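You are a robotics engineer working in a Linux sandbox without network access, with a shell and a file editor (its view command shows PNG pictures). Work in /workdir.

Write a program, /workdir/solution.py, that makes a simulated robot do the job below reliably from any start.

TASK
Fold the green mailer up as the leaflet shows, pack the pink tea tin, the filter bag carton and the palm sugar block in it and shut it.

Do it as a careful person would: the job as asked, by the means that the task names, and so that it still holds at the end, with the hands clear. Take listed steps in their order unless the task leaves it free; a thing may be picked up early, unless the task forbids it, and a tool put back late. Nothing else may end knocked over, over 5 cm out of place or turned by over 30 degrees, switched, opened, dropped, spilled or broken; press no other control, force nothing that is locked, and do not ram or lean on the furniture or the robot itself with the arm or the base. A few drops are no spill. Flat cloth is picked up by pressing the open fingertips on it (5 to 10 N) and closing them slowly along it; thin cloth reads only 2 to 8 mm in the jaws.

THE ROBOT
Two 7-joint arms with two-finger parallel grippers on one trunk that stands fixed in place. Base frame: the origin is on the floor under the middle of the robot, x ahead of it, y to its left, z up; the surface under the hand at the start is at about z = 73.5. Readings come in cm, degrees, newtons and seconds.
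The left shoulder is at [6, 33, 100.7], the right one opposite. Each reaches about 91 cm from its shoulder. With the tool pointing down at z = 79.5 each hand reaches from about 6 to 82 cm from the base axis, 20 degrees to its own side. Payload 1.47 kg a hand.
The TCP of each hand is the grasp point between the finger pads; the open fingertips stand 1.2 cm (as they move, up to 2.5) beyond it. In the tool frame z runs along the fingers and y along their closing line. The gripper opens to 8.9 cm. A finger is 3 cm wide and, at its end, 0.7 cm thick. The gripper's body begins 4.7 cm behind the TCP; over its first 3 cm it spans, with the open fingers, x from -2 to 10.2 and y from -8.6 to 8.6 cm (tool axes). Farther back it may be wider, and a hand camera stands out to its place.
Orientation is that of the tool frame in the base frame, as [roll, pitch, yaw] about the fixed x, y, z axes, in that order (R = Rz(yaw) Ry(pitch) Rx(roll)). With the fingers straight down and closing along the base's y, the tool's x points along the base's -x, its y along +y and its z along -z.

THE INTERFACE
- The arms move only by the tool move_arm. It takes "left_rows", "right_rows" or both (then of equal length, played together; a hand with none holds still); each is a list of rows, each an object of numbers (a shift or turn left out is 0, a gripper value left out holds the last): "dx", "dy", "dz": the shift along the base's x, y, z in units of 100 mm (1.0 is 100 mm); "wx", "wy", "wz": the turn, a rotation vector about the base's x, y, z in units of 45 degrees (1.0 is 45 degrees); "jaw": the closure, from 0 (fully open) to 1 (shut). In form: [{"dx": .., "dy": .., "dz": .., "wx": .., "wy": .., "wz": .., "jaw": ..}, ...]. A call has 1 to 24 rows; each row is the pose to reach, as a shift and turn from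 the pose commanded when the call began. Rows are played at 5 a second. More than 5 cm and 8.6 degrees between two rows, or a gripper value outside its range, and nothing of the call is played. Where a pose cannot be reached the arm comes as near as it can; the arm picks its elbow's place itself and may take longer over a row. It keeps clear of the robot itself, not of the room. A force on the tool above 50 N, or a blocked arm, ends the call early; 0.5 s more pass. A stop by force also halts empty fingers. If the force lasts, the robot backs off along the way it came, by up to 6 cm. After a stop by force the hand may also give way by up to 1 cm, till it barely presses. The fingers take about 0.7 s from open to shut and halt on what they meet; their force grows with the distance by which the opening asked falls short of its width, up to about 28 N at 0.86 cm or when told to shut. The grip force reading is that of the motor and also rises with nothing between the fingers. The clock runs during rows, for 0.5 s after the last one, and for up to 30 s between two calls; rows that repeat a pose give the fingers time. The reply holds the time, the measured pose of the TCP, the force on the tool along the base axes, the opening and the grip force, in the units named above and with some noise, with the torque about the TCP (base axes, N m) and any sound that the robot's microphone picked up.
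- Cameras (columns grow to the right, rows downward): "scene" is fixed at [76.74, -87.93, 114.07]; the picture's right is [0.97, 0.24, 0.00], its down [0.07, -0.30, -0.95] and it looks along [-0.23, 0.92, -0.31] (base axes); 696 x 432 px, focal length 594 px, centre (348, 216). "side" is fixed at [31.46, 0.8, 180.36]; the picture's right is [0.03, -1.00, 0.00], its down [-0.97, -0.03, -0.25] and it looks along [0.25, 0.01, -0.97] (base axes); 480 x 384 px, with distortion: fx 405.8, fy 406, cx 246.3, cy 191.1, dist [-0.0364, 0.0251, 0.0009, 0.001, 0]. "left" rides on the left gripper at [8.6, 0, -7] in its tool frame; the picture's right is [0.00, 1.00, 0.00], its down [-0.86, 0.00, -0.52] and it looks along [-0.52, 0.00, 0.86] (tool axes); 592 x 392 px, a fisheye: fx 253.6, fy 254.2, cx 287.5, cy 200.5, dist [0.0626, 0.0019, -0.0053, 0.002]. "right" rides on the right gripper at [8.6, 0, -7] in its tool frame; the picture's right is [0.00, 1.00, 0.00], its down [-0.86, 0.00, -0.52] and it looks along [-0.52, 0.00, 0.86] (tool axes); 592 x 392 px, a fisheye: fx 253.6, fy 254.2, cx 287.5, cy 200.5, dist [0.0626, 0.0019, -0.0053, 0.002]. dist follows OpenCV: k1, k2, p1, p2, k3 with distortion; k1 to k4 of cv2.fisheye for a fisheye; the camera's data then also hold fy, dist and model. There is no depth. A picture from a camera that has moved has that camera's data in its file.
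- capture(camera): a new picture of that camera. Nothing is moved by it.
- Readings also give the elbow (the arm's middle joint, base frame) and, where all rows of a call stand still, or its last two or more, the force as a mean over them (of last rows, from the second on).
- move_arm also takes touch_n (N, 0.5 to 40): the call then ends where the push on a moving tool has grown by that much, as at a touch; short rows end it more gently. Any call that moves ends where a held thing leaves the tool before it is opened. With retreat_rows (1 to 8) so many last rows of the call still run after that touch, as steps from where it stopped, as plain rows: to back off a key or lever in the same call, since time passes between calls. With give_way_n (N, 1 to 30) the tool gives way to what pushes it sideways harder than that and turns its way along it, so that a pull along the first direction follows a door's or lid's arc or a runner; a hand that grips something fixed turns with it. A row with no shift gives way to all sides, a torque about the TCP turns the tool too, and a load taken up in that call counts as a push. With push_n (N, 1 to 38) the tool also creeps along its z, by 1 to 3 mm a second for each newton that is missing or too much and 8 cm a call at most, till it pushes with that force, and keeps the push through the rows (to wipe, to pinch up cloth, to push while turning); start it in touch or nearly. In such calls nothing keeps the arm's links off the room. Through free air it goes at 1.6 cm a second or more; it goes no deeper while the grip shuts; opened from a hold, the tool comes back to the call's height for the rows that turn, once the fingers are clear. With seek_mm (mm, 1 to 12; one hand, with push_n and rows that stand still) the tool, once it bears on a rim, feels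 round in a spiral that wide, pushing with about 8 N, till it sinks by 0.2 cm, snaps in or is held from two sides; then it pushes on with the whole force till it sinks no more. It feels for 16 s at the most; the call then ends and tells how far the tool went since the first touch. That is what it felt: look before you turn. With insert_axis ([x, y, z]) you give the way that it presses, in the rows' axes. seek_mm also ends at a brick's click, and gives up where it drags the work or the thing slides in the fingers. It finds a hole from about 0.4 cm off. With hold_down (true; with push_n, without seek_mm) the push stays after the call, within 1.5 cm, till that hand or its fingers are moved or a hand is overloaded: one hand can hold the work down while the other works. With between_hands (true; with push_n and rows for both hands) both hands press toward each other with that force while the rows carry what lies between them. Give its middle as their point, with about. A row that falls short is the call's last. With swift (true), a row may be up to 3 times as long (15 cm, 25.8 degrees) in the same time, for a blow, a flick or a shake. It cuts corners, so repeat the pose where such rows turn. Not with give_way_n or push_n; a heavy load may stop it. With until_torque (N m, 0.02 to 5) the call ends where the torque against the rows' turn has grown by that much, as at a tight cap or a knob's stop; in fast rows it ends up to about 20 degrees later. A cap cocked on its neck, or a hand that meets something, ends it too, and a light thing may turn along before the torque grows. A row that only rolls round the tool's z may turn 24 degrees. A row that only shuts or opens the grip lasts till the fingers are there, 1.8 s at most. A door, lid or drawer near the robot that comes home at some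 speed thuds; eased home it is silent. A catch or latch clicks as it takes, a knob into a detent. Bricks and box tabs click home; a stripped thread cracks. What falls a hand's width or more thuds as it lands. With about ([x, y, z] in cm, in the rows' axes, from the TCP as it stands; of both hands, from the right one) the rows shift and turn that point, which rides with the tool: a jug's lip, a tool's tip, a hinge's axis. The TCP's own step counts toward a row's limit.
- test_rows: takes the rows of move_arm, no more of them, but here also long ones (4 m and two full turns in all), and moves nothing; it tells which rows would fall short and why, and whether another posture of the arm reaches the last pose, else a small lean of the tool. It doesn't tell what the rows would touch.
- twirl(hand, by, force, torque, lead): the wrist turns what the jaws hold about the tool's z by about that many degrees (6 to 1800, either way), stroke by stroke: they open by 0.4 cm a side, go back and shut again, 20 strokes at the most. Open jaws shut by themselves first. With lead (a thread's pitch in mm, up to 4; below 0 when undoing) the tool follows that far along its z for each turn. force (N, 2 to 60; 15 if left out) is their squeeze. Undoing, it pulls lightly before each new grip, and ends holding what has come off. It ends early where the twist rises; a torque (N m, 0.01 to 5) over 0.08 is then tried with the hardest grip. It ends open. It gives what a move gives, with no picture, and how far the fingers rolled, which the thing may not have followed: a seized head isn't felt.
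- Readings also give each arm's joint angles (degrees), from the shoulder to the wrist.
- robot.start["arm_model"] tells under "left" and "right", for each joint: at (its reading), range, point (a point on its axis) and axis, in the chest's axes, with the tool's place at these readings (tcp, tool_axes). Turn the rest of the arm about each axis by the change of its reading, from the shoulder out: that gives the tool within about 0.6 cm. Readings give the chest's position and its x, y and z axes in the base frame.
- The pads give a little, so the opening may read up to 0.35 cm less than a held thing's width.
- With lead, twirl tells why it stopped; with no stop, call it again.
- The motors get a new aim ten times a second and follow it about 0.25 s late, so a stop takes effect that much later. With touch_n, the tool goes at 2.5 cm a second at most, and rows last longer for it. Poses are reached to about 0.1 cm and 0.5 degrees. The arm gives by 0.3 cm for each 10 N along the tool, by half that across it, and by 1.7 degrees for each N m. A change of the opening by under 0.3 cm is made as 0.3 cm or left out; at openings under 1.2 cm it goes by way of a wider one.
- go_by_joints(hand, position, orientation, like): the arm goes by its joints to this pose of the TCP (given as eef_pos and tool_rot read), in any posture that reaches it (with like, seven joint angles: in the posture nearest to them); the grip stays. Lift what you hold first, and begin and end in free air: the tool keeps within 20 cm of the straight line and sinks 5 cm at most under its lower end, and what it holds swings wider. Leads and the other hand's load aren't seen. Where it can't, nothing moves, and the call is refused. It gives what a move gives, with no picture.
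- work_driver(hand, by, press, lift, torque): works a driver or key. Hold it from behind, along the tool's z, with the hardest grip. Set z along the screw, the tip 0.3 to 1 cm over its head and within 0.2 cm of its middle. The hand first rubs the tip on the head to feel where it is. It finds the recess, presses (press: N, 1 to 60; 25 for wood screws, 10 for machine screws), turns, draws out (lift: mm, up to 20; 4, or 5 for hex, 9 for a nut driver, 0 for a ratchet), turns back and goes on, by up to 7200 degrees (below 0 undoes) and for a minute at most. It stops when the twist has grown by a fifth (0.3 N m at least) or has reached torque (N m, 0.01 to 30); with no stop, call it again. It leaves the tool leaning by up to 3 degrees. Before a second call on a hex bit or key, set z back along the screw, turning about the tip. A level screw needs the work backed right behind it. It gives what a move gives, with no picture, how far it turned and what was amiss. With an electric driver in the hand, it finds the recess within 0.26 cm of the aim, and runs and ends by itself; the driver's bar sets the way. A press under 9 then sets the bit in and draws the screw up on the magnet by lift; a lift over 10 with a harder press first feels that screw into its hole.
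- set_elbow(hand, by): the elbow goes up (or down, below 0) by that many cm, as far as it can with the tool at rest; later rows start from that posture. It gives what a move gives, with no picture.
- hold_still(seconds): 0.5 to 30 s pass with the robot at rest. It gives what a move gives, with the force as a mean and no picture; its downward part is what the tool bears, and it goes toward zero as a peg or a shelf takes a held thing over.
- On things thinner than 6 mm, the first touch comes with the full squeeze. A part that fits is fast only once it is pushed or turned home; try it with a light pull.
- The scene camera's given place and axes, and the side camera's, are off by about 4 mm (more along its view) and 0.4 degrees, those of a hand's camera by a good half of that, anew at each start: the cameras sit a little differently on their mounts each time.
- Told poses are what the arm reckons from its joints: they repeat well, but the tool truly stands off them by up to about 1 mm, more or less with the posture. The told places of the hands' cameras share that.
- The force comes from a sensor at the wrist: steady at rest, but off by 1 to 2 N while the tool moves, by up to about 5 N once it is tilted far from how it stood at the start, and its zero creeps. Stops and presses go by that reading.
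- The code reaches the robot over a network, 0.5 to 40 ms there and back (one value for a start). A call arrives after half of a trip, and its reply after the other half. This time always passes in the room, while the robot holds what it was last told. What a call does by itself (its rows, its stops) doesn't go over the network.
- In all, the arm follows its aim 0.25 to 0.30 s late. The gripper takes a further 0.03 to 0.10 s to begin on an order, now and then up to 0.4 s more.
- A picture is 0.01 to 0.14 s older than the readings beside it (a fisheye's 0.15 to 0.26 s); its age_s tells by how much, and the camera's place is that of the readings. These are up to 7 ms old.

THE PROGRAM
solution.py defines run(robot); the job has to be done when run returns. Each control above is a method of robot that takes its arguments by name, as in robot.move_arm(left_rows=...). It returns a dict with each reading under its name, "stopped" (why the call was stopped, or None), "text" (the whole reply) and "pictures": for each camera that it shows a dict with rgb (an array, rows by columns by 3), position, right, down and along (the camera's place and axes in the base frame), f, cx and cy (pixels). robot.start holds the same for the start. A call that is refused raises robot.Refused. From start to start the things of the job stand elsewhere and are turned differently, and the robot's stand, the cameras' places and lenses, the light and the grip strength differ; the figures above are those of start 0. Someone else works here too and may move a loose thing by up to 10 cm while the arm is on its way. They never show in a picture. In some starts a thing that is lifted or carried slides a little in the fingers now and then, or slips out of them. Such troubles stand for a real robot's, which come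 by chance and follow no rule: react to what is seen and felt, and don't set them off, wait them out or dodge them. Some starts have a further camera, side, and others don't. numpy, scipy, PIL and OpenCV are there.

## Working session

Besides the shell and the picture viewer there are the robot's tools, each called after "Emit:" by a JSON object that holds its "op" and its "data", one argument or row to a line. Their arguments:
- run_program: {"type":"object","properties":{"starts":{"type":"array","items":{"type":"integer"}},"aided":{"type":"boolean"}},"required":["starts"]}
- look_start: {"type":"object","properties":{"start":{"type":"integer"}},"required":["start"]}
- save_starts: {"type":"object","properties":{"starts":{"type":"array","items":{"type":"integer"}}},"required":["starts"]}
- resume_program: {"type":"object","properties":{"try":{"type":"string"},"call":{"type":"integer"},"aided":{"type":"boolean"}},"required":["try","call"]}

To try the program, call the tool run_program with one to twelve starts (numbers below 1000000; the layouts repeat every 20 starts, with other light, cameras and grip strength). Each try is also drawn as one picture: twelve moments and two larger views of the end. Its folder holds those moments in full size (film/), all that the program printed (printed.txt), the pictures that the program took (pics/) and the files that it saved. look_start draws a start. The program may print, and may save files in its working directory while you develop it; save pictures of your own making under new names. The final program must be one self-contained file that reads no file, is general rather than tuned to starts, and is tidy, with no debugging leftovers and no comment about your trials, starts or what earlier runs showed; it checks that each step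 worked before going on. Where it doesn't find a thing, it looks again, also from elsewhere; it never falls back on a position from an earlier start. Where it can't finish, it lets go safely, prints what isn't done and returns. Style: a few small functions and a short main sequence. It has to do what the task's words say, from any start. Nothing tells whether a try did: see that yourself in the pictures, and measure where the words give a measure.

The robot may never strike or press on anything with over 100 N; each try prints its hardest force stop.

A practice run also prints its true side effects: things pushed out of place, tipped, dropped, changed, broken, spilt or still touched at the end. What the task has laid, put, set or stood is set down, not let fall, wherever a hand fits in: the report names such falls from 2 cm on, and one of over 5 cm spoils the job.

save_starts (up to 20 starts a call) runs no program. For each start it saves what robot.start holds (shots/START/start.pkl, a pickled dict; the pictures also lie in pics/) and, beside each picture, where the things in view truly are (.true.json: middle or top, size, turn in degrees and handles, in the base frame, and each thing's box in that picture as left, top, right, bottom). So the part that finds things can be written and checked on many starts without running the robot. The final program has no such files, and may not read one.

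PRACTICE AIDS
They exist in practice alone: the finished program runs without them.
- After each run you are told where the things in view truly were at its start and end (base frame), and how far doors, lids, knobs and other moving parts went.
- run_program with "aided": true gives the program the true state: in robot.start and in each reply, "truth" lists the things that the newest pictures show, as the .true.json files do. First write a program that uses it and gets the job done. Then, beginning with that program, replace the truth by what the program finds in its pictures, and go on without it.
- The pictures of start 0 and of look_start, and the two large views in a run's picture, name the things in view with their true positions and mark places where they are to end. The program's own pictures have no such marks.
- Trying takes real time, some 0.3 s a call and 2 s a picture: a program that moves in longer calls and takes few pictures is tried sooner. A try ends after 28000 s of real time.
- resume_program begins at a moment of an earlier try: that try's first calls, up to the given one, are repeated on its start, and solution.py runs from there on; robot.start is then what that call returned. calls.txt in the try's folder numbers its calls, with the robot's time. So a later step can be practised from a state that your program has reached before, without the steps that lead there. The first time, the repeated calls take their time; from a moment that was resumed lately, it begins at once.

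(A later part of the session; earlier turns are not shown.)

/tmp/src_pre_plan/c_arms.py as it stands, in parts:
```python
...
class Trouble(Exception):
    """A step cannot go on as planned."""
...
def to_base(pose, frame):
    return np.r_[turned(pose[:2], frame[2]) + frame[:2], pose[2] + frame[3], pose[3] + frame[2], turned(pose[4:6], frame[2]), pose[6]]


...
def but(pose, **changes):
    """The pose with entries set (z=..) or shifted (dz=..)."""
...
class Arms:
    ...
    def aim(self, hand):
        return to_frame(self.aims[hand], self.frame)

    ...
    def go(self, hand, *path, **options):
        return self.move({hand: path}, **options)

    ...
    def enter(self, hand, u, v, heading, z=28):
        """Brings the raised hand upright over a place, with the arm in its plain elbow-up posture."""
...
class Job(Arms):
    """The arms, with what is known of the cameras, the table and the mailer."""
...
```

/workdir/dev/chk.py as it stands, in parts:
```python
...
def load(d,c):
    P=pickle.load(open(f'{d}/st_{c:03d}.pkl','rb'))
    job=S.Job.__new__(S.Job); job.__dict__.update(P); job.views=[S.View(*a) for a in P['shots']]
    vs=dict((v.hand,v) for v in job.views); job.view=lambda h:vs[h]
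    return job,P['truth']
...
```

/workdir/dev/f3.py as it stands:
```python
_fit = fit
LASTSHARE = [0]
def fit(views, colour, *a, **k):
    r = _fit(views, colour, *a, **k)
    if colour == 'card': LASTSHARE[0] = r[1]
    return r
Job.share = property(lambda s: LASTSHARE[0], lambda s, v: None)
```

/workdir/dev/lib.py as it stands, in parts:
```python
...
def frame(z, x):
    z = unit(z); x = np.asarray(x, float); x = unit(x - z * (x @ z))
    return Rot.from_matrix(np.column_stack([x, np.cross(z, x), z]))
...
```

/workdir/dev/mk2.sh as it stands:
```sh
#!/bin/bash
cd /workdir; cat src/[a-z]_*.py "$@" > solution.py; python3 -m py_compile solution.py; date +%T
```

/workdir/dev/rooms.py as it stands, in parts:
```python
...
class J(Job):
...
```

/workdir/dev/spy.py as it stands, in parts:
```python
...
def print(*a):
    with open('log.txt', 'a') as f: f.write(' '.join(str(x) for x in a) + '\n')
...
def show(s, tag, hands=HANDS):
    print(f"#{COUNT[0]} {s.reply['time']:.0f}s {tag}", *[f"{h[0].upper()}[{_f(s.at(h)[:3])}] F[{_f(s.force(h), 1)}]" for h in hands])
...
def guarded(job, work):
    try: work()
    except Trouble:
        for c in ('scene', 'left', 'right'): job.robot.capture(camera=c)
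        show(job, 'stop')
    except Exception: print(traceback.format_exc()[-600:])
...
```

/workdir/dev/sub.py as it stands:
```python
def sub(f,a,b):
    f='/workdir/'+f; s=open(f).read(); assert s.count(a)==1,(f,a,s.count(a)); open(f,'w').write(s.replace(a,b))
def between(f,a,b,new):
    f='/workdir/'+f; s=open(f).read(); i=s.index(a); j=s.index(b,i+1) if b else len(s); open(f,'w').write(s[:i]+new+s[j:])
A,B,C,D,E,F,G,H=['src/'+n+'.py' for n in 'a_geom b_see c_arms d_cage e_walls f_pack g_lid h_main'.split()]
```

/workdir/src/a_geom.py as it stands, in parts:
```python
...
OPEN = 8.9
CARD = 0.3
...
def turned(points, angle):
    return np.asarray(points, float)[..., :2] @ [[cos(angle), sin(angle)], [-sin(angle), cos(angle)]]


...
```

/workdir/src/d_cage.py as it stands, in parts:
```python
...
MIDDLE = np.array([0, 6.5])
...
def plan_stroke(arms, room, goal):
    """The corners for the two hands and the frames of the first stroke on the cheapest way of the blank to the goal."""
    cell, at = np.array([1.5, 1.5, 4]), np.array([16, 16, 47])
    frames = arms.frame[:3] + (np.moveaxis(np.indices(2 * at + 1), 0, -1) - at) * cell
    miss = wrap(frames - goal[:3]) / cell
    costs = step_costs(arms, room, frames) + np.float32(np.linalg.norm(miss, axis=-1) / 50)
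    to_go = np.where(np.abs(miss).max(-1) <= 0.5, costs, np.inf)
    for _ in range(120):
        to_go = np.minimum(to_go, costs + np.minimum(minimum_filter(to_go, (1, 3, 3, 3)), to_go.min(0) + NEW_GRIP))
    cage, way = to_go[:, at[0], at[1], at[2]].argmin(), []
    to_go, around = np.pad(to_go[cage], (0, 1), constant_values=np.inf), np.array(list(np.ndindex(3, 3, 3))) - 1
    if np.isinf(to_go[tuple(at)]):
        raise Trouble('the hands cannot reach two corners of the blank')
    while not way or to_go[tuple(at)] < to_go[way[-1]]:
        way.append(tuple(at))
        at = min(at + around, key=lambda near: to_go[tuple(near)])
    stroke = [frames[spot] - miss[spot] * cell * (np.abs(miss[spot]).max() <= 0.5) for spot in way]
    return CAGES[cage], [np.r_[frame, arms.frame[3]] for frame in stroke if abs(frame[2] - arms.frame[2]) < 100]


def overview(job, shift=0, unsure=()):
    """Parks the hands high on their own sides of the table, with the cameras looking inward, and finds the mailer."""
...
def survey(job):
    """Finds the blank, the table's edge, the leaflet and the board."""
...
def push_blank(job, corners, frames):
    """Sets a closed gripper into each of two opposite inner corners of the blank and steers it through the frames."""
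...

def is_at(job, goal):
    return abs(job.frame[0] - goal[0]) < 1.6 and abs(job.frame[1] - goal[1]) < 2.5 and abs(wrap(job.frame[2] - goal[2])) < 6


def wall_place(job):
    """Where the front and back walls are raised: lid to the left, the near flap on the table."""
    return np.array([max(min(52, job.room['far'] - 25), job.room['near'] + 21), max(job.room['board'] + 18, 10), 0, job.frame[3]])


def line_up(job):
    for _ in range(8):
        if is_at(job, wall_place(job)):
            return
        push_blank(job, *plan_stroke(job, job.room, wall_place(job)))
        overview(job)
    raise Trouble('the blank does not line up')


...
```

```bash
cd /workdir; cat runs/120_start218/log.txt | cut -c1-200
```

```text
0 gap8.9 lid-4.3 tuck60.4 box[48.4, 17.3] L0,-3,3 R1,-3,17 at10.35,0.09,5.93
1 gap6.5 lid33.1 tuck66.8 box[48.6, 17.5] L-1,-4,3 R3,-4,18 at10.11,0.24,6.07
2 gap8.9 lid35.5 tuck67.6 box[48.9, 17.7] L0,-5,3 R3,-3,17 at10.15,0.17,6.01
3 gap6.5 lid36.6 tuck68.9 box[49.1, 17.8] L-1,-3,3 R2,-3,18 at10.36,0.04,5.97
4 gap8.9 lid37.1 tuck70.6 box[49.2, 18.0] L-1,-3,2 R2,-3,17 at10.13,0.17,6.04
5 gap6.5 lid37.6 tuck70.9 box[49.4, 18.1] L-1,-3,3 R3,-2,17 at10.08,0.26,6.11
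6 gap8.9 lid37.8 tuck71.3 box[49.7, 18.2] L-1,-3,2 R4,-3,18 at10.17,0.17,6.00
7 gap6.5 lid38.0 tuck71.7 box[49.8, 18.3] L-2,-4,3 R2,-2,17 at10.28,-0.01,6.10
8 gap8.9 lid38.9 tuck71.9 box[50.0, 18.4] L-0,-3,2 R3,-3,18 at10.18,0.20,5.95
9 gap6.5 lid38.9 tuck72.0 box[50.1, 18.5] L-0,-3,2 R4,-3,18 at10.37,-0.03,6.03
10 gap8.9 lid39.0 tuck72.0 box[50.2, 18.6] L-1,-2,2 R3,-3,18 at10.11,0.25,6.01
11 gap6.5 lid39.0 tuck72.5 box[50.3, 18.7] L-1,-3,2 R3,-3,17 at10.40,-0.04,6.03
12 gap8.9 lid39.2 tuck72.7 box[50.5, 18.7] L-0,-3,2 R4,-3,17 at10.13,0.17,5.94
13 gap6.5 lid39.1 tuck72.7 box[50.6, 18.8] L-0,-4,3 R3,-3,17 at10.33,-0.03,5.92
14 gap8.9 lid39.1 tuck72.6 box[50.8, 19.0] L0,-4,3 R3,-3,17 at10.14,0.17,6.01
15 gap6.5 lid39.2 tuck72.6 box[51.1, 19.2] L1,-3,2 R4,-3,17 at10.48,-0.06,5.90
16 gap8.9 lid39.1 tuck72.7 box[51.2, 19.4] L1,-3,2 R3,-2,18 at10.10,0.27,6.06
17 gap6.5 lid39.2 tuck72.9 box[51.4, 19.6] L0,-3,3 R3,-3,17 at10.15,0.15,6.17
18 gap8.9 lid39.2 tuck72.9 box[51.6, 19.7] L0,-3,2 R3,-3,18 at10.14,0.21,5.99
19 gap6.5 lid39.2 tuck72.9 box[51.7, 19.8] L-0,-0,1 R1,0,0 at10.68,-0.24,2.31
20 gap8.9 lid39.3 tuck72.6 box[53.3, 20.4] L1,-3,2 R3,-4,18 at10.10,0.17,5.99
21 gap6.5 lid39.7 tuck72.9 box[53.5, 20.7] L0,-3,2 R4,-3,18 at10.41,0.01,6.00
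22 gap8.9 lid39.7 tuck72.9 box[53.8, 21.0] L1,-3,3 R4,-3,16 at10.14,0.13,6.06
23 gap6.5 lid39.6 tuck72.9 box[53.9, 21.1] L1,-3,2 R3,-2,17 at10.34,0.16,5.93
```

```bash
cd /workdir; cat > dev/t_drag.py <<'E'
def run(robot):
    job = Job(robot); survey(job)
    def work():
        for force in (8, 15):
            spot = min(np.array([[0, 0], [0, 18]]), key=lambda p: (turned(p, job.frame[2]) + job.frame[:2])[0])
            heading = 90 - job.frame[2]
            job.enter('left', *spot, heading, z=22)
            start = np.r_[spot, CARD, heading, 0, 0, OPEN]
            end = np.r_[spot + turned([-6, 0], -job.frame[2]), start[2:]]
            job.go('left', but(start, dz=3), but(start, dz=0.3))
            job.go('left', start, start, start, end, end, step=1, push_n=force)
            show(job, 'dragged')
            job.go('left', but(job.aim('left'), dz=1), but(job.aim('left'), z=9), step=2)
            overview(job)
    guarded(job, work)
E
dev/mk2.sh dev/spy.py dev/f2.py dev/f3.py dev/t_drag.py
```

```text
02:11:59
```

Emit:
{"op": "run_program", "data": {
  "starts": [211,209],
  "aided": true
}}

```text
start 211: the program ran to its end; ended at 40 s after 24 calls; force stops 0; side effects: none; picture: runs/121_start211/film.png
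truly, at the start (base frame, cm): green mailer middle [60.5, 26.4, 73.6], turned -99.0 degrees; pink tea tin middle [56.9, -26.9, 75.4], turned 3.0 degrees; green mailer inside top [60.9, 26.3, 73.8], turned -99.0 degrees; filter bag carton middle [57.1, -17.9, 75.3], turned -6.0 degrees; palm sugar block middle [57.3, -8.9, 75.3], turned 2.0 degrees; green mailer right front ear middle [49.8, 16.4, 73.6], turned to -0.0 degrees (shut 90.0, open 0.0); green mailer front wall middle [51.6, 27.8, 73.6], turned to 0.0 degrees (shut 90.0, open 0.0); green mailer right outer wall middle [58.5, 14.0, 73.6], turned to -0.0 degrees (shut 90.0, open 0.0); green mailer right wall top middle [57.9, 10.6, 73.6], turned to 0.0 degrees (shut 90.0, open 0.0); green mailer right inner wall middle [57.3, 7.2, 73.6], turned to 0.0 degrees (shut 90.0, open 0.0); green mailer left front ear middle [53.6, 39.3, 73.6], turned to -0.0 degrees (shut 90.0, open 0.0); green mailer right back ear middle [67.4, 13.4, 73.6], turned to 0.0 degrees (shut 90.0, open 0.0); green mailer back wall middle [69.5, 24.9, 73.6], turned to -0.0 degrees (shut 90.0, open 0.0); green mailer left outer wall middle [62.6, 38.7, 73.6], turned to -0.0 degrees (shut 90.0, open 0.0); order board middle [57.1, -17.9, 73.9], turned -1.0 degrees; green mailer left wall top middle [63.1, 42.1, 73.6], turned to 0.0 degrees (shut 90.0, open 0.0)
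truly, at the end (base frame, cm): green mailer middle [55.3, 26.3, 73.7], turned -98.0 degrees; pink tea tin middle [56.9, -26.9, 75.4], turned 3.0 degrees; green mailer inside top [55.7, 26.3, 73.8], turned -98.0 degrees; filter bag carton middle [57.1, -17.9, 75.3], turned -6.0 degrees; palm sugar block middle [57.3, -8.9, 75.3], turned 2.0 degrees; green mailer left front ear middle [48.1, 39.1, 73.7], turned to 0.0 degrees (shut 90.0, open 0.0); order board middle [57.1, -17.9, 73.9], turned -1.0 degrees; green mailer front wall middle [46.3, 27.6, 73.7], turned to 0.0 degrees (shut 90.0, open 0.0); green mailer left outer wall middle [57.1, 38.7, 73.7], turned to 0.1 degrees (shut 90.0, open 0.0); green mailer left wall top middle [57.6, 42.1, 73.7], turned to -0.0 degrees (shut 90.0, open 0.0); green mailer left inner wall middle [58.0, 45.5, 73.7], turned to -0.0 degrees (shut 90.0, open 0.0); green mailer left back ear middle [65.8, 36.5, 73.7], turned to 0.2 degrees (shut 90.0, open 0.0); green mailer back wall middle [64.2, 25.0, 73.7], turned to -0.0 degrees (shut 90.0, open 0.0); green mailer right front ear middle [44.8, 16.1, 73.7], turned to 0.1 degrees (shut 90.0, open 0.0); green mailer right outer wall middle [53.5, 13.9, 73.7], turned to 0.0 degrees (shut 90.0, open 0.0)
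truly, parts that move: green mailer right front ear turns from 90 (shut) to 0 (open) degrees: -0 at the start, -0 to 0.1 on the way, 0.1 at the end; green mailer front wall turns from 90 (shut) to 0 (open) degrees: 0 at the start, 0 to 0 on the way, 0 at the end; green mailer right outer wall turns from 90 (shut) to 0 (open) degrees: -0 at the start, -0 to 0.1 on the way, 0 at the end; green mailer right wall top turns from 90 (shut) to 0 (open) degrees: 0 at the start, 0 to 0 on the way, -0 at the end; green mailer right inner wall turns from 90 (shut) to 0 (open) degrees: 0 at the start, 0 to 0 on the way, 0 at the end; green mailer left front ear turns from 90 (shut) to 0 (open) degrees: -0 at the start, -0 to -0 on the way, 0 at the end; green mailer right back ear turns from 90 (shut) to 0 (open) degrees: 0 at the start, 0 to 0 on the way, 0 at the end; green mailer back wall turns from 90 (shut) to 0 (open) degrees: -0 at the start, -0 to -0 on the way, -0 at the end

start 209: the program ran to its end; ended at 41 s after 24 calls; force stops 0; side effects: none; picture: runs/121_start209/film.png
truly, at the start (base frame, cm): green mailer middle [58.9, 20.8, 73.6], turned -62.0 degrees; pink tea tin middle [66.2, -11.4, 75.4], turned -179.0 degrees; green mailer inside top [59.2, 21.0, 73.8], turned -62.0 degrees; filter bag carton middle [65.8, -20.3, 75.3], turned 172.0 degrees; palm sugar block middle [65.4, -29.3, 75.3], turned -180.0 degrees; green mailer front wall middle [50.9, 16.5, 73.6], turned to 0.0 degrees (shut 90.0, open 0.0); green mailer left front ear middle [45.5, 26.7, 73.6], turned to -0.0 degrees (shut 90.0, open 0.0); green mailer right front ear middle [56.6, 6.3, 73.6], turned to -0.0 degrees (shut 90.0, open 0.0); order board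 middle [65.8, -20.3, 73.9], turned 177.0 degrees; green mailer left outer wall middle [52.9, 31.8, 73.6], turned to -0.0 degrees (shut 90.0, open 0.0); green mailer left wall top middle [51.3, 34.8, 73.6], turned to 0.0 degrees (shut 90.0, open 0.0); green mailer left inner wall middle [49.6, 37.8, 73.6], turned to 0.0 degrees (shut 90.0, open 0.0); green mailer right outer wall middle [64.8, 9.8, 73.6], turned to -0.0 degrees (shut 90.0, open 0.0); green mailer back wall middle [66.8, 25.1, 73.6], turned to -0.0 degrees (shut 90.0, open 0.0); green mailer right wall top middle [66.5, 6.7, 73.6], turned to 0.0 degrees (shut 90.0, open 0.0); green mailer left back ear middle [61.2, 35.2, 73.6], turned to 0.0 degrees (shut 90.0, open 0.0)
truly, at the end (base frame, cm): green mailer middle [53.3, 20.5, 73.6], turned -61.0 degrees; pink tea tin middle [66.2, -11.4, 75.4], turned -179.0 degrees; green mailer inside top [53.6, 20.7, 73.8], turned -61.0 degrees; filter bag carton middle [65.8, -20.3, 75.3], turned 172.0 degrees; palm sugar block middle [65.4, -29.3, 75.3], turned -180.0 degrees; green mailer left outer wall middle [47.3, 31.4, 73.7], turned to 0.1 degrees (shut 90.0, open 0.0); green mailer left wall top middle [45.6, 34.5, 73.7], turned to -0.0 degrees (shut 90.0, open 0.0); green mailer left back ear middle [55.5, 35.0, 73.7], turned to 0.0 degrees (shut 90.0, open 0.0); green mailer left inner wall middle [44.0, 37.5, 73.7], turned to 0.0 degrees (shut 90.0, open 0.0); green mailer left front ear middle [39.9, 26.4, 73.7], turned to 0.0 degrees (shut 90.0, open 0.0); green mailer back wall middle [61.3, 24.8, 73.7], turned to 0.0 degrees (shut 90.0, open 0.0); green mailer left lid wing middle [64.0, 38.4, 73.7], turned to 0.2 degrees (shut 90.0, open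 0.0); order board middle [65.8, -20.3, 73.9], turned 177.0 degrees; green mailer front wall middle [45.4, 16.2, 73.7], turned to 0.1 degrees (shut 90.0, open 0.0); green mailer lid middle [69.0, 29.1, 73.7], turned to -0.0 degrees (shut 90.0, open 0.0)
truly, parts that move: green mailer front wall turns from 90 (shut) to 0 (open) degrees: 0 at the start, 0 to 0.1 on the way, 0.1 at the end; green mailer left front ear turns from 90 (shut) to 0 (open) degrees: -0 at the start, -0 to -0 on the way, 0 at the end; green mailer right front ear turns from 90 (shut) to 0 (open) degrees: -0 at the start, -0 to 0.1 on the way, 0.1 at the end; green mailer left outer wall turns from 90 (shut) to 0 (open) degrees: -0 at the start, -0 to 0.3 on the way, 0.1 at the end; green mailer left wall top turns from 90 (shut) to 0 (open) degrees: 0 at the start, 0 to 0 on the way, -0 at the end; green mailer left inner wall turns from 90 (shut) to 0 (open) degrees: 0 at the start, 0 to 0 on the way, 0 at the end; green mailer right outer wall turns from 90 (shut) to 0 (open) degrees: -0 at the start, -0 to 0.1 on the way, 0 at the end; green mailer back wall turns from 90 (shut) to 0 (open) degrees: -0 at the start, -0 to -0 on the way, 0 at the end
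```

```bash
cd /workdir; cat runs/121_start*/log.txt | cut -c1-200
```

```text
#5 12s overview [59.0,21.0,-61.6] q0.97 err[-0.10,0.19 0.4]
#8 20s dragged L[-2.50,-4.84,0.27] F[0.3,3.6,8.8] R[31.71,-27.44,38.01] F[-0.0,-0.1,-0.2]
#14 26s overview [56.6,20.9,-61.8] q0.97 err[-0.02,0.37 0.2]
#17 34s dragged L[-2.25,-4.57,0.22] F[0.6,3.2,17.4] R[32.86,-25.22,38.03] F[0.0,0.1,-0.2]
#24 41s overview [53.6,20.7,-61.5] q0.97 err[-0.05,0.40 -0.5]
#5 12s overview [60.7,27.0,-99.5] q0.98 err[-0.62,0.11 -0.5]
#8 19s dragged L[0.92,-5.44,0.16] F[-0.2,3.5,7.2] R[48.10,-2.84,38.06] F[0.1,0.2,0.0]
#15 26s overview [58.3,27.0,-98.7] q0.98 err[-0.72,0.24 0.3]
#18 33s dragged L[0.78,-4.97,0.11] F[-1.1,5.8,15.6] R[47.70,-1.14,38.06] F[0.2,0.0,0.0]
#24 40s overview [55.6,27.0,-98.2] q0.98 err[-0.72,0.21 -0.2]
```

```bash
cd /workdir; python3 - <<'E'
exec(open('dev/sub.py').read())
sub(D, """    if np.isinf(to_go[tuple(at)]):
        raise Trouble('the hands cannot reach two corners of the blank')
""", """    if np.isinf(to_go[tuple(at)]):
        return None
""")
sub(D, '''on the cheapest way of the blank to the goal."""''', '''on the cheapest way of the blank to the goal; or None."""''')
sub(D, """def is_at(job, goal):""", '''def draw_nearer(job):
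    """Presses on the blank and draws it toward the robot. It follows the fingers about half of the way."""
    if to_base(np.r_[MIDDLE, np.zeros(5)], job.frame)[0] < job.room['near'] + 16:
        raise Trouble('the hands cannot reach two corners of the blank')
    start = np.r_[MIDDLE, CARD, 90 - job.frame[2], 0, 0, OPEN]
    end = np.r_[MIDDLE + turned([-9, 0], -job.frame[2]), start[2:]]
    job.enter('left', *start[[0, 1, 3]], z=22)
    job.go('left', but(start, dz=3), but(start, dz=0.3))
    job.go('left', start, start, start, end, end, step=1, push_n=12)
    job.go('left', but(job.aim('left'), dz=1), but(job.aim('left'), z=9), step=2)


def is_at(job, goal):''')
sub(D, """        push_blank(job, *plan_stroke(job, job.room, wall_place(job)))
""", """        stroke = plan_stroke(job, job.room, wall_place(job))
        if stroke:
            push_blank(job, *stroke)
        else:
            draw_nearer(job)
""")
E
cat dev/rooms.py | head -20
cat > dev/p5.py <<'E'
import pickle,sys,time
exec(open('/workdir/dev/rooms.py').read().split("if __name__")[0])
for n,f in ((206,[59,19,-40]),(209,[66,26,-156]),(209,[64,31,-136]),(211,[64,22,-7]),(214,[63,10,-14]),(214,[61,7,-16]),(218,[64,32,-167]),(218,[56,32,-44])):
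    room,fr=pickle.load(open(f'/tmp/room_{n}.pkl','rb')); j=J(); j.room=room; j.frame=np.r_[f,73.5]; o=f'{n} {f}'
    for k in range(8):
        if is_at(j,wall_place(j)): o+=' done'; break
        s=plan_stroke(j,room,wall_place(j))
        if s: j.frame=s[1][-1]; o+=f' | n{len(s[1])} {j.frame[:3].round()}'
        elif to_base(np.r_[MIDDLE,np.zeros(5)],j.frame)[0]<room['near']+16: o+=' FAIL'; break
        else: j.frame=j.frame-[4.2,0,0,0]; o+=' | drag'
    print(o,flush=True)
E
dev/mk2.sh; python3 dev/p5.py
```

```text
"""python3 dev/rooms.py RUNDIR.. : replays the overviews of unaided runs offline"""
import json,glob,sys,pickle
from PIL import Image
exec(''.join(open(f'/workdir/src/{n}.py').read() for n in('a_geom','b_see','c_arms','d_cage')))
def pic(f):
    p=json.load(open(f[:-3]+'json')); p['rgb']=np.array(Image.open(f).convert('RGB')); return p
class J(Job):
    def __init__(s):
        s.frame=np.array([50,15,0,TABLE]); s.mounts={h:np.zeros(6) for h in HANDS}; s.play={h:np.full(6,.25) for h in HANDS}
        s.folds,s.latched,s.seen,s.room={}, {}, {}, {}; s.greys={}; s.shoulder={'left':np.array([6,33.]),'right':np.array([6,-33.])}
    def view(s,h):
        p=pic(s.files[h]); s.greys.setdefault(h,table_colour(p)); return View(h,p,s.greys[h],[])
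def replay(d,most=99):
    fs=[f for f in sorted(glob.glob(d+'/pics/*.png')) if '/000_' not in f]
    ov=[(a,b) for a,b in zip(fs,fs[1:]) if 'left' in a and 'right' in b and pic(a)['position'][2]>118 and pic(b)['position'][2]>118][:most]
    j=J(); fr=[]
    for a,b in ov:
        j.files={'left':a,'right':b}; j.locate(*HANDS,anywhere=True)
        if not j.room: j.room=map_table(j.views,j.state())
        fr.append(j.frame)
02:13:43
206 [59, 19, -40] | drag | n6 [ 52.  18. -20.] | n9 [63. 18.  0.] done
209 [66, 26, -156] | drag | n20 [ 53.  18. -80.] | n16 [ 56.  11. -20.] | n6 [63. 12.  0.] done
209 [64, 31, -136] | drag | n15 [ 51.  19. -80.] | n17 [ 55.  10. -16.] | n6 [63. 12.  0.] done
211 [64, 22, -7] | drag | n6 [63. 14.  0.] done
214 [63, 10, -14] | drag | n4 [58. 10.  0.] done
214 [61, 7, -16] | drag | n5 [58. 10.  0.] done
218 [64, 32, -167] | drag | n16 [  45.   20. -107.] | n25 [ 49.  11. -11.] | n4 [53. 12.  0.] done
218 [56, 32, -44] | drag | drag | n15 [ 51.  11. -12.] | n4 [54. 12.  0.] done
```

```bash
cd /workdir; dev/mk2.sh; cp solution.py /tmp/solution_122.py; rm -rf /tmp/src_122; cp -r src /tmp/src_122; grep -c "" solution.py; grep -n "log.txt\|pickle\|truth" solution.py
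```

```text
02:14:28
1298
```

Emit:
{"op": "run_program", "data": {
  "starts": [230,231,232,233,234,235,236,237,238,239]
}}

```text
start 230: the program ran to its end; ended at 783 s after 451 calls; force stops 0; side effects: none; picture: runs/122_start230/film.png
truly, at the start (base frame, cm): green mailer middle [44.9, 34.2, 73.6], turned -133.0 degrees; pink tea tin middle [61.7, -3.6, 75.4], turned 163.0 degrees; green mailer inside top [45.2, 34.0, 73.8], turned -133.0 degrees; filter bag carton middle [58.5, -12.0, 75.3], turned 154.0 degrees; palm sugar block middle [55.3, -20.5, 75.3], turned 162.0 degrees; green mailer back wall middle [51.6, 28.1, 73.6], turned to -0.0 degrees (shut 90.0, open 0.0); green mailer right outer wall middle [36.5, 25.1, 73.6], turned to -0.0 degrees (shut 90.0, open 0.0); green mailer front wall middle [38.3, 40.4, 73.6], turned to 0.0 degrees (shut 90.0, open 0.0); green mailer right back ear middle [43.6, 19.7, 73.6], turned to 0.0 degrees (shut 90.0, open 0.0); green mailer right front ear middle [30.5, 31.8, 73.6], turned to -0.0 degrees (shut 90.0, open 0.0); green mailer right wall top middle [34.1, 22.5, 73.6], turned to 0.0 degrees (shut 90.0, open 0.0); green mailer left outer wall middle [53.4, 43.4, 73.6], turned to -0.0 degrees (shut 90.0, open 0.0); order board middle [58.5, -12.0, 73.9], turned 159.0 degrees; green mailer right inner wall middle [31.8, 20.0, 73.6], turned to 0.0 degrees (shut 90.0, open 0.0); green mailer left back ear middle [59.4, 36.7, 73.6], turned to 0.0 degrees (shut 90.0, open 0.0); green mailer left front ear middle [46.3, 48.8, 73.6], turned to -0.0 degrees (shut 90.0, open 0.0)
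truly, at the end (base frame, cm): green mailer middle [48.1, 17.4, 73.6], turned -88.0 degrees; pink tea tin middle [51.1, 16.7, 74.8], turned -86.0 degrees; green mailer inside top [48.5, 17.4, 73.8], turned -88.0 degrees; filter bag carton middle [45.8, 16.0, 74.7], turned -88.0 degrees; palm sugar block middle [48.6, 22.7, 74.7], turned -179.0 degrees; green mailer right wall top middle [48.4, 8.4, 80.0], turned to 90.4 degrees (shut 90.0, open 0.0); green mailer left wall top middle [47.8, 26.4, 79.9], turned to 93.1 degrees (shut 90.0, open 0.0); green mailer right lid wing middle [48.4, 9.1, 77.5], turned to 89.0 degrees (shut 90.0, open 0.0); green mailer left lid wing middle [47.9, 25.6, 77.5], turned to 90.0 degrees (shut 90.0, open 0.0); green mailer right front ear middle [45.1, 8.3, 76.7], turned to 89.5 degrees (shut 90.0, open 0.0); green mailer right outer wall middle [48.4, 8.0, 76.8], turned to 89.6 degrees (shut 90.0, open 0.0); green mailer right inner wall middle [48.4, 8.7, 76.8], turned to 88.9 degrees (shut 90.0, open 0.0); green mailer left front ear middle [44.5, 26.3, 76.7], turned to 89.5 degrees (shut 90.0, open 0.0); green mailer left outer wall middle [47.8, 26.7, 76.8], turned to 89.6 degrees (shut 90.0, open 0.0); green mailer left inner wall middle [47.9, 26.0, 76.8], turned to 86.2 degrees (shut 90.0, open 0.0); green mailer lid middle [48.2, 17.4, 79.8], turned to 90.0 degrees (shut 90.0, open 0.0)
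truly, parts that move: green mailer back wall turns from 90 (shut) to 0 (open) degrees: -0 at the start, -0 to 153.3 on the way, 91 at the end; green mailer right outer wall turns from 90 (shut) to 0 (open) degrees: -0 at the start, -0 to 90.4 on the way, 89.6 at the end; green mailer front wall turns from 90 (shut) to 0 (open) degrees: 0 at the start, 0 to 152.7 on the way, 89.3 at the end; green mailer right back ear turns from 90 (shut) to 0 (open) degrees: 0 at the start, -48.7 to 159.4 on the way, 89.5 at the end; green mailer right front ear turns from 90 (shut) to 0 (open) degrees: -0 at the start, -50.7 to 151 on the way, 89.5 at the end; green mailer right wall top turns from 90 (shut) to 0 (open) degrees: 0 at the start, 0 to 98.1 on the way, 90.4 at the end; green mailer left outer wall turns from 90 (shut) to 0 (open) degrees: -0 at the start, -0.9 to 90.4 on the way, 89.6 at the end; green mailer right inner wall turns from 90 (shut) to 0 (open) degrees: 0 at the start, 0 to 110.3 on the way, 88.9 at the end
pack: the mailer is not seen
The mailer is folded, packed and shut.

start 231: the program ran to its end; ended at 722 s after 421 calls; force stops 0; side effects: none; picture: runs/122_start231/film.png
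truly, at the start (base frame, cm): green mailer middle [60.5, 26.4, 73.6], turned -99.0 degrees; pink tea tin middle [56.9, -26.9, 75.4], turned 3.0 degrees; green mailer inside top [60.9, 26.3, 73.8], turned -99.0 degrees; filter bag carton middle [57.1, -17.9, 75.3], turned -6.0 degrees; palm sugar block middle [57.3, -8.9, 75.3], turned 2.0 degrees; green mailer right front ear middle [49.8, 16.4, 73.6], turned to -0.0 degrees (shut 90.0, open 0.0); green mailer front wall middle [51.6, 27.9, 73.6], turned to 0.0 degrees (shut 90.0, open 0.0); green mailer right outer wall middle [58.5, 14.1, 73.6], turned to -0.0 degrees (shut 90.0, open 0.0); green mailer right wall top middle [57.9, 10.6, 73.6], turned to 0.0 degrees (shut 90.0, open 0.0); order board middle [57.1, -17.9, 73.9], turned -1.0 degrees; green mailer right inner wall middle [57.3, 7.2, 73.6], turned to 0.0 degrees (shut 90.0, open 0.0); green mailer left front ear middle [53.6, 39.3, 73.6], turned to -0.0 degrees (shut 90.0, open 0.0); green mailer right back ear middle [67.4, 13.5, 73.6], turned to 0.0 degrees (shut 90.0, open 0.0); green mailer back wall middle [69.5, 24.9, 73.6], turned to -0.0 degrees (shut 90.0, open 0.0); green mailer left outer wall middle [62.6, 38.7, 73.6], turned to -0.0 degrees (shut 90.0, open 0.0); green mailer left wall top middle [63.1, 42.2, 73.6], turned to 0.0 degrees (shut 90.0, open 0.0)
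truly, at the end (base frame, cm): green mailer middle [51.2, 14.6, 73.6], turned -91.0 degrees; pink tea tin middle [54.1, 13.5, 74.8], turned 91.0 degrees; green mailer inside top [51.6, 14.6, 73.8], turned -91.0 degrees; filter bag carton middle [49.0, 13.2, 74.7], turned 90.0 degrees; palm sugar block middle [51.6, 19.8, 74.7], turned 178.0 degrees; green mailer right wall top middle [51.1, 5.6, 80.0], turned to 86.6 degrees (shut 90.0, open 0.0); green mailer left wall top middle [51.3, 23.6, 79.9], turned to 92.2 degrees (shut 90.0, open 0.0); green mailer right lid wing middle [51.1, 6.3, 77.5], turned to 89.0 degrees (shut 90.0, open 0.0); green mailer left lid wing middle [51.3, 22.8, 77.5], turned to 90.0 degrees (shut 90.0, open 0.0); green mailer right front ear middle [47.7, 5.6, 76.7], turned to 89.5 degrees (shut 90.0, open 0.0); green mailer right outer wall middle [51.1, 5.2, 76.8], turned to 89.6 degrees (shut 90.0, open 0.0); green mailer right inner wall middle [51.1, 5.9, 76.9], turned to 92.7 degrees (shut 90.0, open 0.0); green mailer left outer wall middle [51.3, 23.9, 76.8], turned to 89.6 degrees (shut 90.0, open 0.0); green mailer left front ear middle [48.0, 23.6, 76.7], turned to 89.5 degrees (shut 90.0, open 0.0); green mailer left inner wall middle [51.3, 23.2, 76.8], turned to 87.2 degrees (shut 90.0, open 0.0); green mailer lid middle [51.2, 14.6, 79.8], turned to 90.3 degrees (shut 90.0, open 0.0)
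truly, parts that move: green mailer right front ear turns from 90 (shut) to 0 (open) degrees: -0 at the start, -38.2 to 150.1 on the way, 89.5 at the end; green mailer front wall turns from 90 (shut) to 0 (open) degrees: 0 at the start, 0 to 149.4 on the way, 89.2 at the end; green mailer right outer wall turns from 90 (shut) to 0 (open) degrees: -0 at the start, -0 to 90.4 on the way, 89.6 at the end; green mailer right wall top turns from 90 (shut) to 0 (open) degrees: 0 at the start, 0 to 98 on the way, 86.6 at the end; green mailer right inner wall turns from 90 (shut) to 0 (open) degrees: 0 at the start, 0 to 110.3 on the way, 92.7 at the end; green mailer left front ear turns from 90 (shut) to 0 (open) degrees: -0 at the start, -38.2 to 150.2 on the way, 89.5 at the end; green mailer right back ear turns from 90 (shut) to 0 (open) degrees: 0 at the start, -41.7 to 160.5 on the way, 89.5 at the end; green mailer back wall turns from 90 (shut) to 0 (open) degrees: -0 at the start, -0 to 151.4 on the way, 91.2 at the end
The mailer is folded, packed and shut.

start 232: the program ran to its end; ended at 688 s after 395 calls; force stops 0; side effects: none; picture: runs/122_start232/film.png
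truly, at the start (base frame, cm): green mailer middle [49.6, 13.2, 73.6], turned 67.0 degrees; pink tea tin middle [60.2, -12.9, 75.4], turned -179.0 degrees; green mailer inside top [49.2, 13.4, 73.8], turned 67.0 degrees; filter bag carton middle [59.7, -21.8, 75.3], turned 172.0 degrees; palm sugar block middle [59.2, -30.8, 75.3], turned 180.0 degrees; order board middle [59.7, -21.8, 73.9], turned 177.0 degrees; green mailer left inner wall middle [41.9, -4.6, 73.6], turned to 0.0 degrees (shut 90.0, open 0.0); green mailer left back ear middle [36.8, 6.1, 73.6], turned to 0.0 degrees (shut 90.0, open 0.0); green mailer back wall middle [41.2, 16.8, 73.6], turned to -0.0 degrees (shut 90.0, open 0.0); green mailer left lid wing middle [28.8, 10.7, 73.6], turned to 0.0 degrees (shut 90.0, open 0.0); green mailer left wall top middle [43.2, -1.5, 73.6], turned to 0.0 degrees (shut 90.0, open 0.0); green mailer lid middle [33.1, 20.3, 73.6], turned to -0.0 degrees (shut 90.0, open 0.0); green mailer left front ear middle [53.1, -1.0, 73.6], turned to -0.0 degrees (shut 90.0, open 0.0); green mailer left outer wall middle [44.6, 1.7, 73.6], turned to -0.0 degrees (shut 90.0, open 0.0); green mailer tuck flap middle [25.3, 23.7, 73.6], turned to -0.0 degrees (shut 90.0, open 0.0); green mailer right back ear middle [46.0, 27.4, 73.6], turned to 0.0 degrees (shut 90.0, open 0.0)
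truly, at the end (base frame, cm): green mailer middle [48.0, 17.4, 73.6], turned -90.0 degrees; pink tea tin middle [50.9, 16.3, 74.8], turned -90.0 degrees; green mailer inside top [48.4, 17.4, 73.8], turned -90.0 degrees; filter bag carton middle [45.8, 16.0, 74.7], turned -88.0 degrees; palm sugar block middle [48.3, 22.9, 74.7], turned 1.0 degrees; green mailer right wall top middle [48.0, 8.3, 79.9], turned to 92.0 degrees (shut 90.0, open 0.0); green mailer left wall top middle [48.0, 26.4, 79.9], turned to 92.1 degrees (shut 90.0, open 0.0); green mailer right lid wing middle [48.0, 9.1, 77.4], turned to 89.1 degrees (shut 90.0, open 0.0); green mailer left lid wing middle [48.1, 25.6, 77.4], turned to 89.2 degrees (shut 90.0, open 0.0); green mailer right outer wall middle [48.0, 8.0, 76.8], turned to 89.6 degrees (shut 90.0, open 0.0); green mailer right front ear middle [44.7, 8.4, 76.7], turned to 89.5 degrees (shut 90.0, open 0.0); green mailer right inner wall middle [48.0, 8.7, 76.8], turned to 87.4 degrees (shut 90.0, open 0.0); green mailer left outer wall middle [48.0, 26.7, 76.8], turned to 89.6 degrees (shut 90.0, open 0.0); green mailer left front ear middle [44.7, 26.4, 76.7], turned to 89.5 degrees (shut 90.0, open 0.0); green mailer left inner wall middle [48.0, 26.0, 76.8], turned to 87.2 degrees (shut 90.0, open 0.0); green mailer lid middle [48.1, 17.4, 79.8], turned to 90.9 degrees (shut 90.0, open 0.0)
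truly, parts that move: green mailer left inner wall turns from 90 (shut) to 0 (open) degrees: 0 at the start, 0 to 110.1 on the way, 87.2 at the end; green mailer left back ear turns from 90 (shut) to 0 (open) degrees: 0 at the start, -50.9 to 154.6 on the way, 89.5 at the end; green mailer back wall turns from 90 (shut) to 0 (open) degrees: -0 at the start, -0 to 153.9 on the way, 90.9 at the end; green mailer left lid wing turns from 90 (shut) to 0 (open) degrees: 0 at the start, 0 to 153 on the way, 89.2 at the end; green mailer left wall top turns from 90 (shut) to 0 (open) degrees: 0 at the start, -0.6 to 98 on the way, 92.1 at the end; green mailer lid turns from 90 (shut) to 0 (open) degrees: -0 at the start, -26.7 to 90.9 on the way, 90.9 at the end; green mailer left front ear turns from 90 (shut) to 0 (open) degrees: -0 at the start, -57 to 151.1 on the way, 89.5 at the end; green mailer left outer wall turns from 90 (shut) to 0 (open) degrees: -0 at the start, -0.1 to 90.4 on the way, 89.6 at the end
The mailer is folded, packed and shut.

start 233: the program ran to its end; ended at 848 s after 490 calls; force stops 0; side effects: none; picture: runs/122_start233/film.png
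truly, at the start (base frame, cm): green mailer middle [46.3, 15.0, 73.6], turned -79.0 degrees; pink tea tin middle [64.9, -21.4, 75.4], turned 125.0 degrees; green mailer inside top [46.7, 15.1, 73.8], turned -79.0 degrees; filter bag carton middle [57.1, -26.0, 75.3], turned 116.0 degrees; palm sugar block middle [49.4, -30.6, 75.3], turned 124.0 degrees; order board middle [57.1, -26.0, 73.9], turned 121.0 degrees; green mailer right inner wall middle [49.8, -4.1, 73.6], turned to 0.0 degrees (shut 90.0, open 0.0); green mailer front wall middle [37.4, 13.4, 73.6], turned to 0.0 degrees (shut 90.0, open 0.0); green mailer left outer wall middle [44.0, 27.3, 73.6], turned to -0.0 degrees (shut 90.0, open 0.0); green mailer left front ear middle [35.4, 24.8, 73.6], turned to -0.0 degrees (shut 90.0, open 0.0); green mailer right wall top middle [49.2, -0.7, 73.6], turned to 0.0 degrees (shut 90.0, open 0.0); green mailer back wall middle [55.2, 16.7, 73.6], turned to -0.0 degrees (shut 90.0, open 0.0); green mailer left wall top middle [43.4, 30.7, 73.6], turned to 0.0 degrees (shut 90.0, open 0.0); green mailer left back ear middle [52.9, 28.1, 73.6], turned to 0.0 degrees (shut 90.0, open 0.0); green mailer right outer wall middle [48.6, 2.7, 73.6], turned to -0.0 degrees (shut 90.0, open 0.0); green mailer right front ear middle [39.6, 2.0, 73.6], turned to -0.0 degrees (shut 90.0, open 0.0)
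truly, at the end (base frame, cm): green mailer middle [48.8, 15.2, 73.6], turned -92.0 degrees; pink tea tin middle [51.6, 14.1, 74.8], turned -92.0 degrees; green mailer inside top [49.2, 15.2, 73.8], turned -92.0 degrees; filter bag carton middle [46.4, 13.7, 74.7], turned -91.0 degrees; palm sugar block middle [49.2, 20.5, 74.7], turned 178.0 degrees; green mailer right wall top middle [48.4, 6.2, 79.9], turned to 91.8 degrees (shut 90.0, open 0.0); green mailer left wall top middle [49.1, 24.2, 79.9], turned to 92.3 degrees (shut 90.0, open 0.0); green mailer right lid wing middle [48.5, 6.9, 77.5], turned to 89.0 degrees (shut 90.0, open 0.0); green mailer left lid wing middle [49.1, 23.3, 77.5], turned to 90.6 degrees (shut 90.0, open 0.0); green mailer right front ear middle [45.1, 6.3, 76.7], turned to 89.5 degrees (shut 90.0, open 0.0); green mailer right outer wall middle [48.4, 5.8, 76.8], turned to 89.6 degrees (shut 90.0, open 0.0); green mailer right inner wall middle [48.5, 6.5, 76.8], turned to 87.6 degrees (shut 90.0, open 0.0); green mailer left outer wall middle [49.1, 24.5, 76.8], turned to 89.6 degrees (shut 90.0, open 0.0); green mailer left front ear middle [45.8, 24.3, 76.7], turned to 89.5 degrees (shut 90.0, open 0.0); green mailer left inner wall middle [49.1, 23.8, 76.8], turned to 87.0 degrees (shut 90.0, open 0.0); green mailer lid middle [48.8, 15.2, 79.9], turned to 89.7 degrees (shut 90.0, open 0.0)
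truly, parts that move: green mailer right inner wall turns from 90 (shut) to 0 (open) degrees: 0 at the start, 0 to 109 on the way, 87.6 at the end; green mailer front wall turns from 90 (shut) to 0 (open) degrees: 0 at the start, 0 to 154.5 on the way, 89.2 at the end; green mailer left outer wall turns from 90 (shut) to 0 (open) degrees: -0 at the start, -0 to 90.4 on the way, 89.6 at the end; green mailer left front ear turns from 90 (shut) to 0 (open) degrees: -0 at the start, -57 to 151.6 on the way, 89.5 at the end; green mailer right wall top turns from 90 (shut) to 0 (open) degrees: 0 at the start, 0 to 98 on the way, 91.8 at the end; green mailer back wall turns from 90 (shut) to 0 (open) degrees: -0 at the start, -0 to 154 on the way, 91.2 at the end; green mailer left wall top turns from 90 (shut) to 0 (open) degrees: 0 at the start, -0.6 to 98.1 on the way, 92.3 at the end; green mailer left back ear turns from 90 (shut) to 0 (open) degrees: 0 at the start, -51.3 to 156.6 on the way, 89.5 at the end
pack: the palm sugar block lay too close to something
pack: the palm sugar block lay too close to something
The mailer is folded, packed and shut.

start 234: the program ran to its end; ended at 689 s after 409 calls; force stops 1, the hardest at 50 N; side effects: none; picture: runs/122_start234/film.png
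truly, at the start (base frame, cm): green mailer middle [56.7, 8.7, 73.6], turned -4.0 degrees; pink tea tin middle [52.9, -27.0, 75.4], turned -98.0 degrees; green mailer inside top [56.8, 9.1, 73.8], turned -4.0 degrees; filter bag carton middle [61.7, -28.9, 75.3], turned -107.0 degrees; palm sugar block middle [70.5, -30.8, 75.3], turned -99.0 degrees; green mailer left outer wall middle [44.3, 9.7, 73.6], turned to -0.0 degrees (shut 90.0, open 0.0); green mailer left wall top middle [40.8, 9.9, 73.6], turned to -0.0 degrees (shut 90.0, open 0.0); green mailer left back ear middle [45.8, 18.5, 73.6], turned to 0.0 degrees (shut 90.0, open 0.0); order board middle [61.7, -28.9, 73.9], turned -102.0 degrees; green mailer left inner wall middle [37.4, 10.2, 73.6], turned to -0.0 degrees (shut 90.0, open 0.0); green mailer left front ear middle [44.5, 0.7, 73.6], turned to -0.0 degrees (shut 90.0, open 0.0); green mailer back wall middle [57.4, 17.8, 73.6], turned to -0.0 degrees (shut 90.0, open 0.0); green mailer left lid wing middle [47.6, 27.5, 73.6], turned to 0.0 degrees (shut 90.0, open 0.0); green mailer front wall middle [56.0, -0.3, 73.6], turned to 0.0 degrees (shut 90.0, open 0.0); green mailer lid middle [58.1, 26.6, 73.6], turned to -0.0 degrees (shut 90.0, open 0.0); green mailer right back ear middle [69.0, 16.7, 73.6], turned to 0.0 degrees (shut 90.0, open 0.0)
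truly, at the end (base frame, cm): green mailer middle [49.2, 15.2, 73.6], turned -92.0 degrees; pink tea tin middle [52.1, 14.0, 74.8], turned 88.0 degrees; green mailer inside top [49.6, 15.2, 73.8], turned -92.0 degrees; filter bag carton middle [47.0, 13.9, 74.7], turned 89.0 degrees; palm sugar block middle [49.8, 20.7, 74.7], turned -1.0 degrees; green mailer right wall top middle [48.8, 6.2, 79.9], turned to 92.0 degrees (shut 90.0, open 0.0); green mailer left wall top middle [49.5, 24.2, 79.9], turned to 91.9 degrees (shut 90.0, open 0.0); green mailer right lid wing middle [48.9, 7.0, 77.4], turned to 89.0 degrees (shut 90.0, open 0.0); green mailer left lid wing middle [49.5, 23.4, 77.4], turned to 90.5 degrees (shut 90.0, open 0.0); green mailer right front ear middle [45.5, 6.3, 76.7], turned to 89.5 degrees (shut 90.0, open 0.0); green mailer left outer wall middle [49.5, 24.5, 76.8], turned to 89.6 degrees (shut 90.0, open 0.0); green mailer left front ear middle [46.2, 24.3, 76.7], turned to 89.5 degrees (shut 90.0, open 0.0); green mailer right outer wall middle [48.8, 5.8, 76.8], turned to 89.6 degrees (shut 90.0, open 0.0); green mailer right inner wall middle [48.8, 6.6, 76.8], turned to 87.3 degrees (shut 90.0, open 0.0); green mailer left inner wall middle [49.5, 23.8, 76.8], turned to 87.5 degrees (shut 90.0, open 0.0); green mailer lid middle [49.2, 15.2, 79.8], turned to 90.9 degrees (shut 90.0, open 0.0)
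truly, parts that move: green mailer left outer wall turns from 90 (shut) to 0 (open) degrees: -0 at the start, -0.3 to 90.4 on the way, 89.6 at the end; green mailer left wall top turns from 90 (shut) to 0 (open) degrees: -0 at the start, -0.5 to 97.9 on the way, 91.9 at the end; green mailer left back ear turns from 90 (shut) to 0 (open) degrees: 0 at the start, -52.1 to 156.2 on the way, 89.5 at the end; green mailer left inner wall turns from 90 (shut) to 0 (open) degrees: -0 at the start, -0 to 110.1 on the way, 87.5 at the end; green mailer left front ear turns from 90 (shut) to 0 (open) degrees: -0 at the start, -44.7 to 150 on the way, 89.5 at the end; green mailer back wall turns from 90 (shut) to 0 (open) degrees: -0 at the start, -0 to 154.2 on the way, 91 at the end; green mailer left lid wing turns from 90 (shut) to 0 (open) degrees: 0 at the start, 0 to 155 on the way, 90.5 at the end; green mailer front wall turns from 90 (shut) to 0 (open) degrees: 0 at the start, 0 to 151.1 on the way, 89.4 at the end
shut: a move fell short: stopped in row 8 (right hand): the force on the tool passed its limit at 50 N (the readings are from after the stop); the commanded pose is now the measured one
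The mailer is folded, packed and shut.

start 235: the program ran to its end; ended at 745 s after 433 calls; force stops 0; side effects: none; picture: runs/122_start235/film.png
truly, at the start (base frame, cm): green mailer middle [40.8, 27.4, 73.6], turned -155.0 degrees; pink tea tin middle [64.5, -21.6, 75.4], turned 57.0 degrees; green mailer inside top [40.9, 27.0, 73.8], turned -155.0 degrees; filter bag carton middle [57.3, -16.1, 75.3], turned 48.0 degrees; palm sugar block middle [50.2, -10.6, 75.3], turned 56.0 degrees; order board middle [57.3, -16.1, 73.9], turned 53.0 degrees; green mailer back wall middle [44.6, 19.2, 73.6], turned to -0.0 degrees (shut 90.0, open 0.0); green mailer front wall middle [37.0, 35.6, 73.6], turned to 0.0 degrees (shut 90.0, open 0.0); green mailer tuck flap middle [51.9, 3.4, 73.6], turned to -0.0 degrees (shut 90.0, open 0.0); green mailer left outer wall middle [52.1, 32.6, 73.6], turned to -0.0 degrees (shut 90.0, open 0.0); green mailer right outer wall middle [29.4, 22.1, 73.6], turned to -0.0 degrees (shut 90.0, open 0.0); green mailer left back ear middle [55.0, 24.2, 73.6], turned to 0.0 degrees (shut 90.0, open 0.0); green mailer left front ear middle [47.6, 40.4, 73.6], turned to -0.0 degrees (shut 90.0, open 0.0); green mailer right lid wing middle [38.8, 6.6, 73.6], turned to 0.0 degrees (shut 90.0, open 0.0); green mailer right back ear middle [34.0, 14.4, 73.6], turned to 0.0 degrees (shut 90.0, open 0.0); green mailer right front ear middle [26.5, 30.6, 73.6], turned to -0.0 degrees (shut 90.0, open 0.0)
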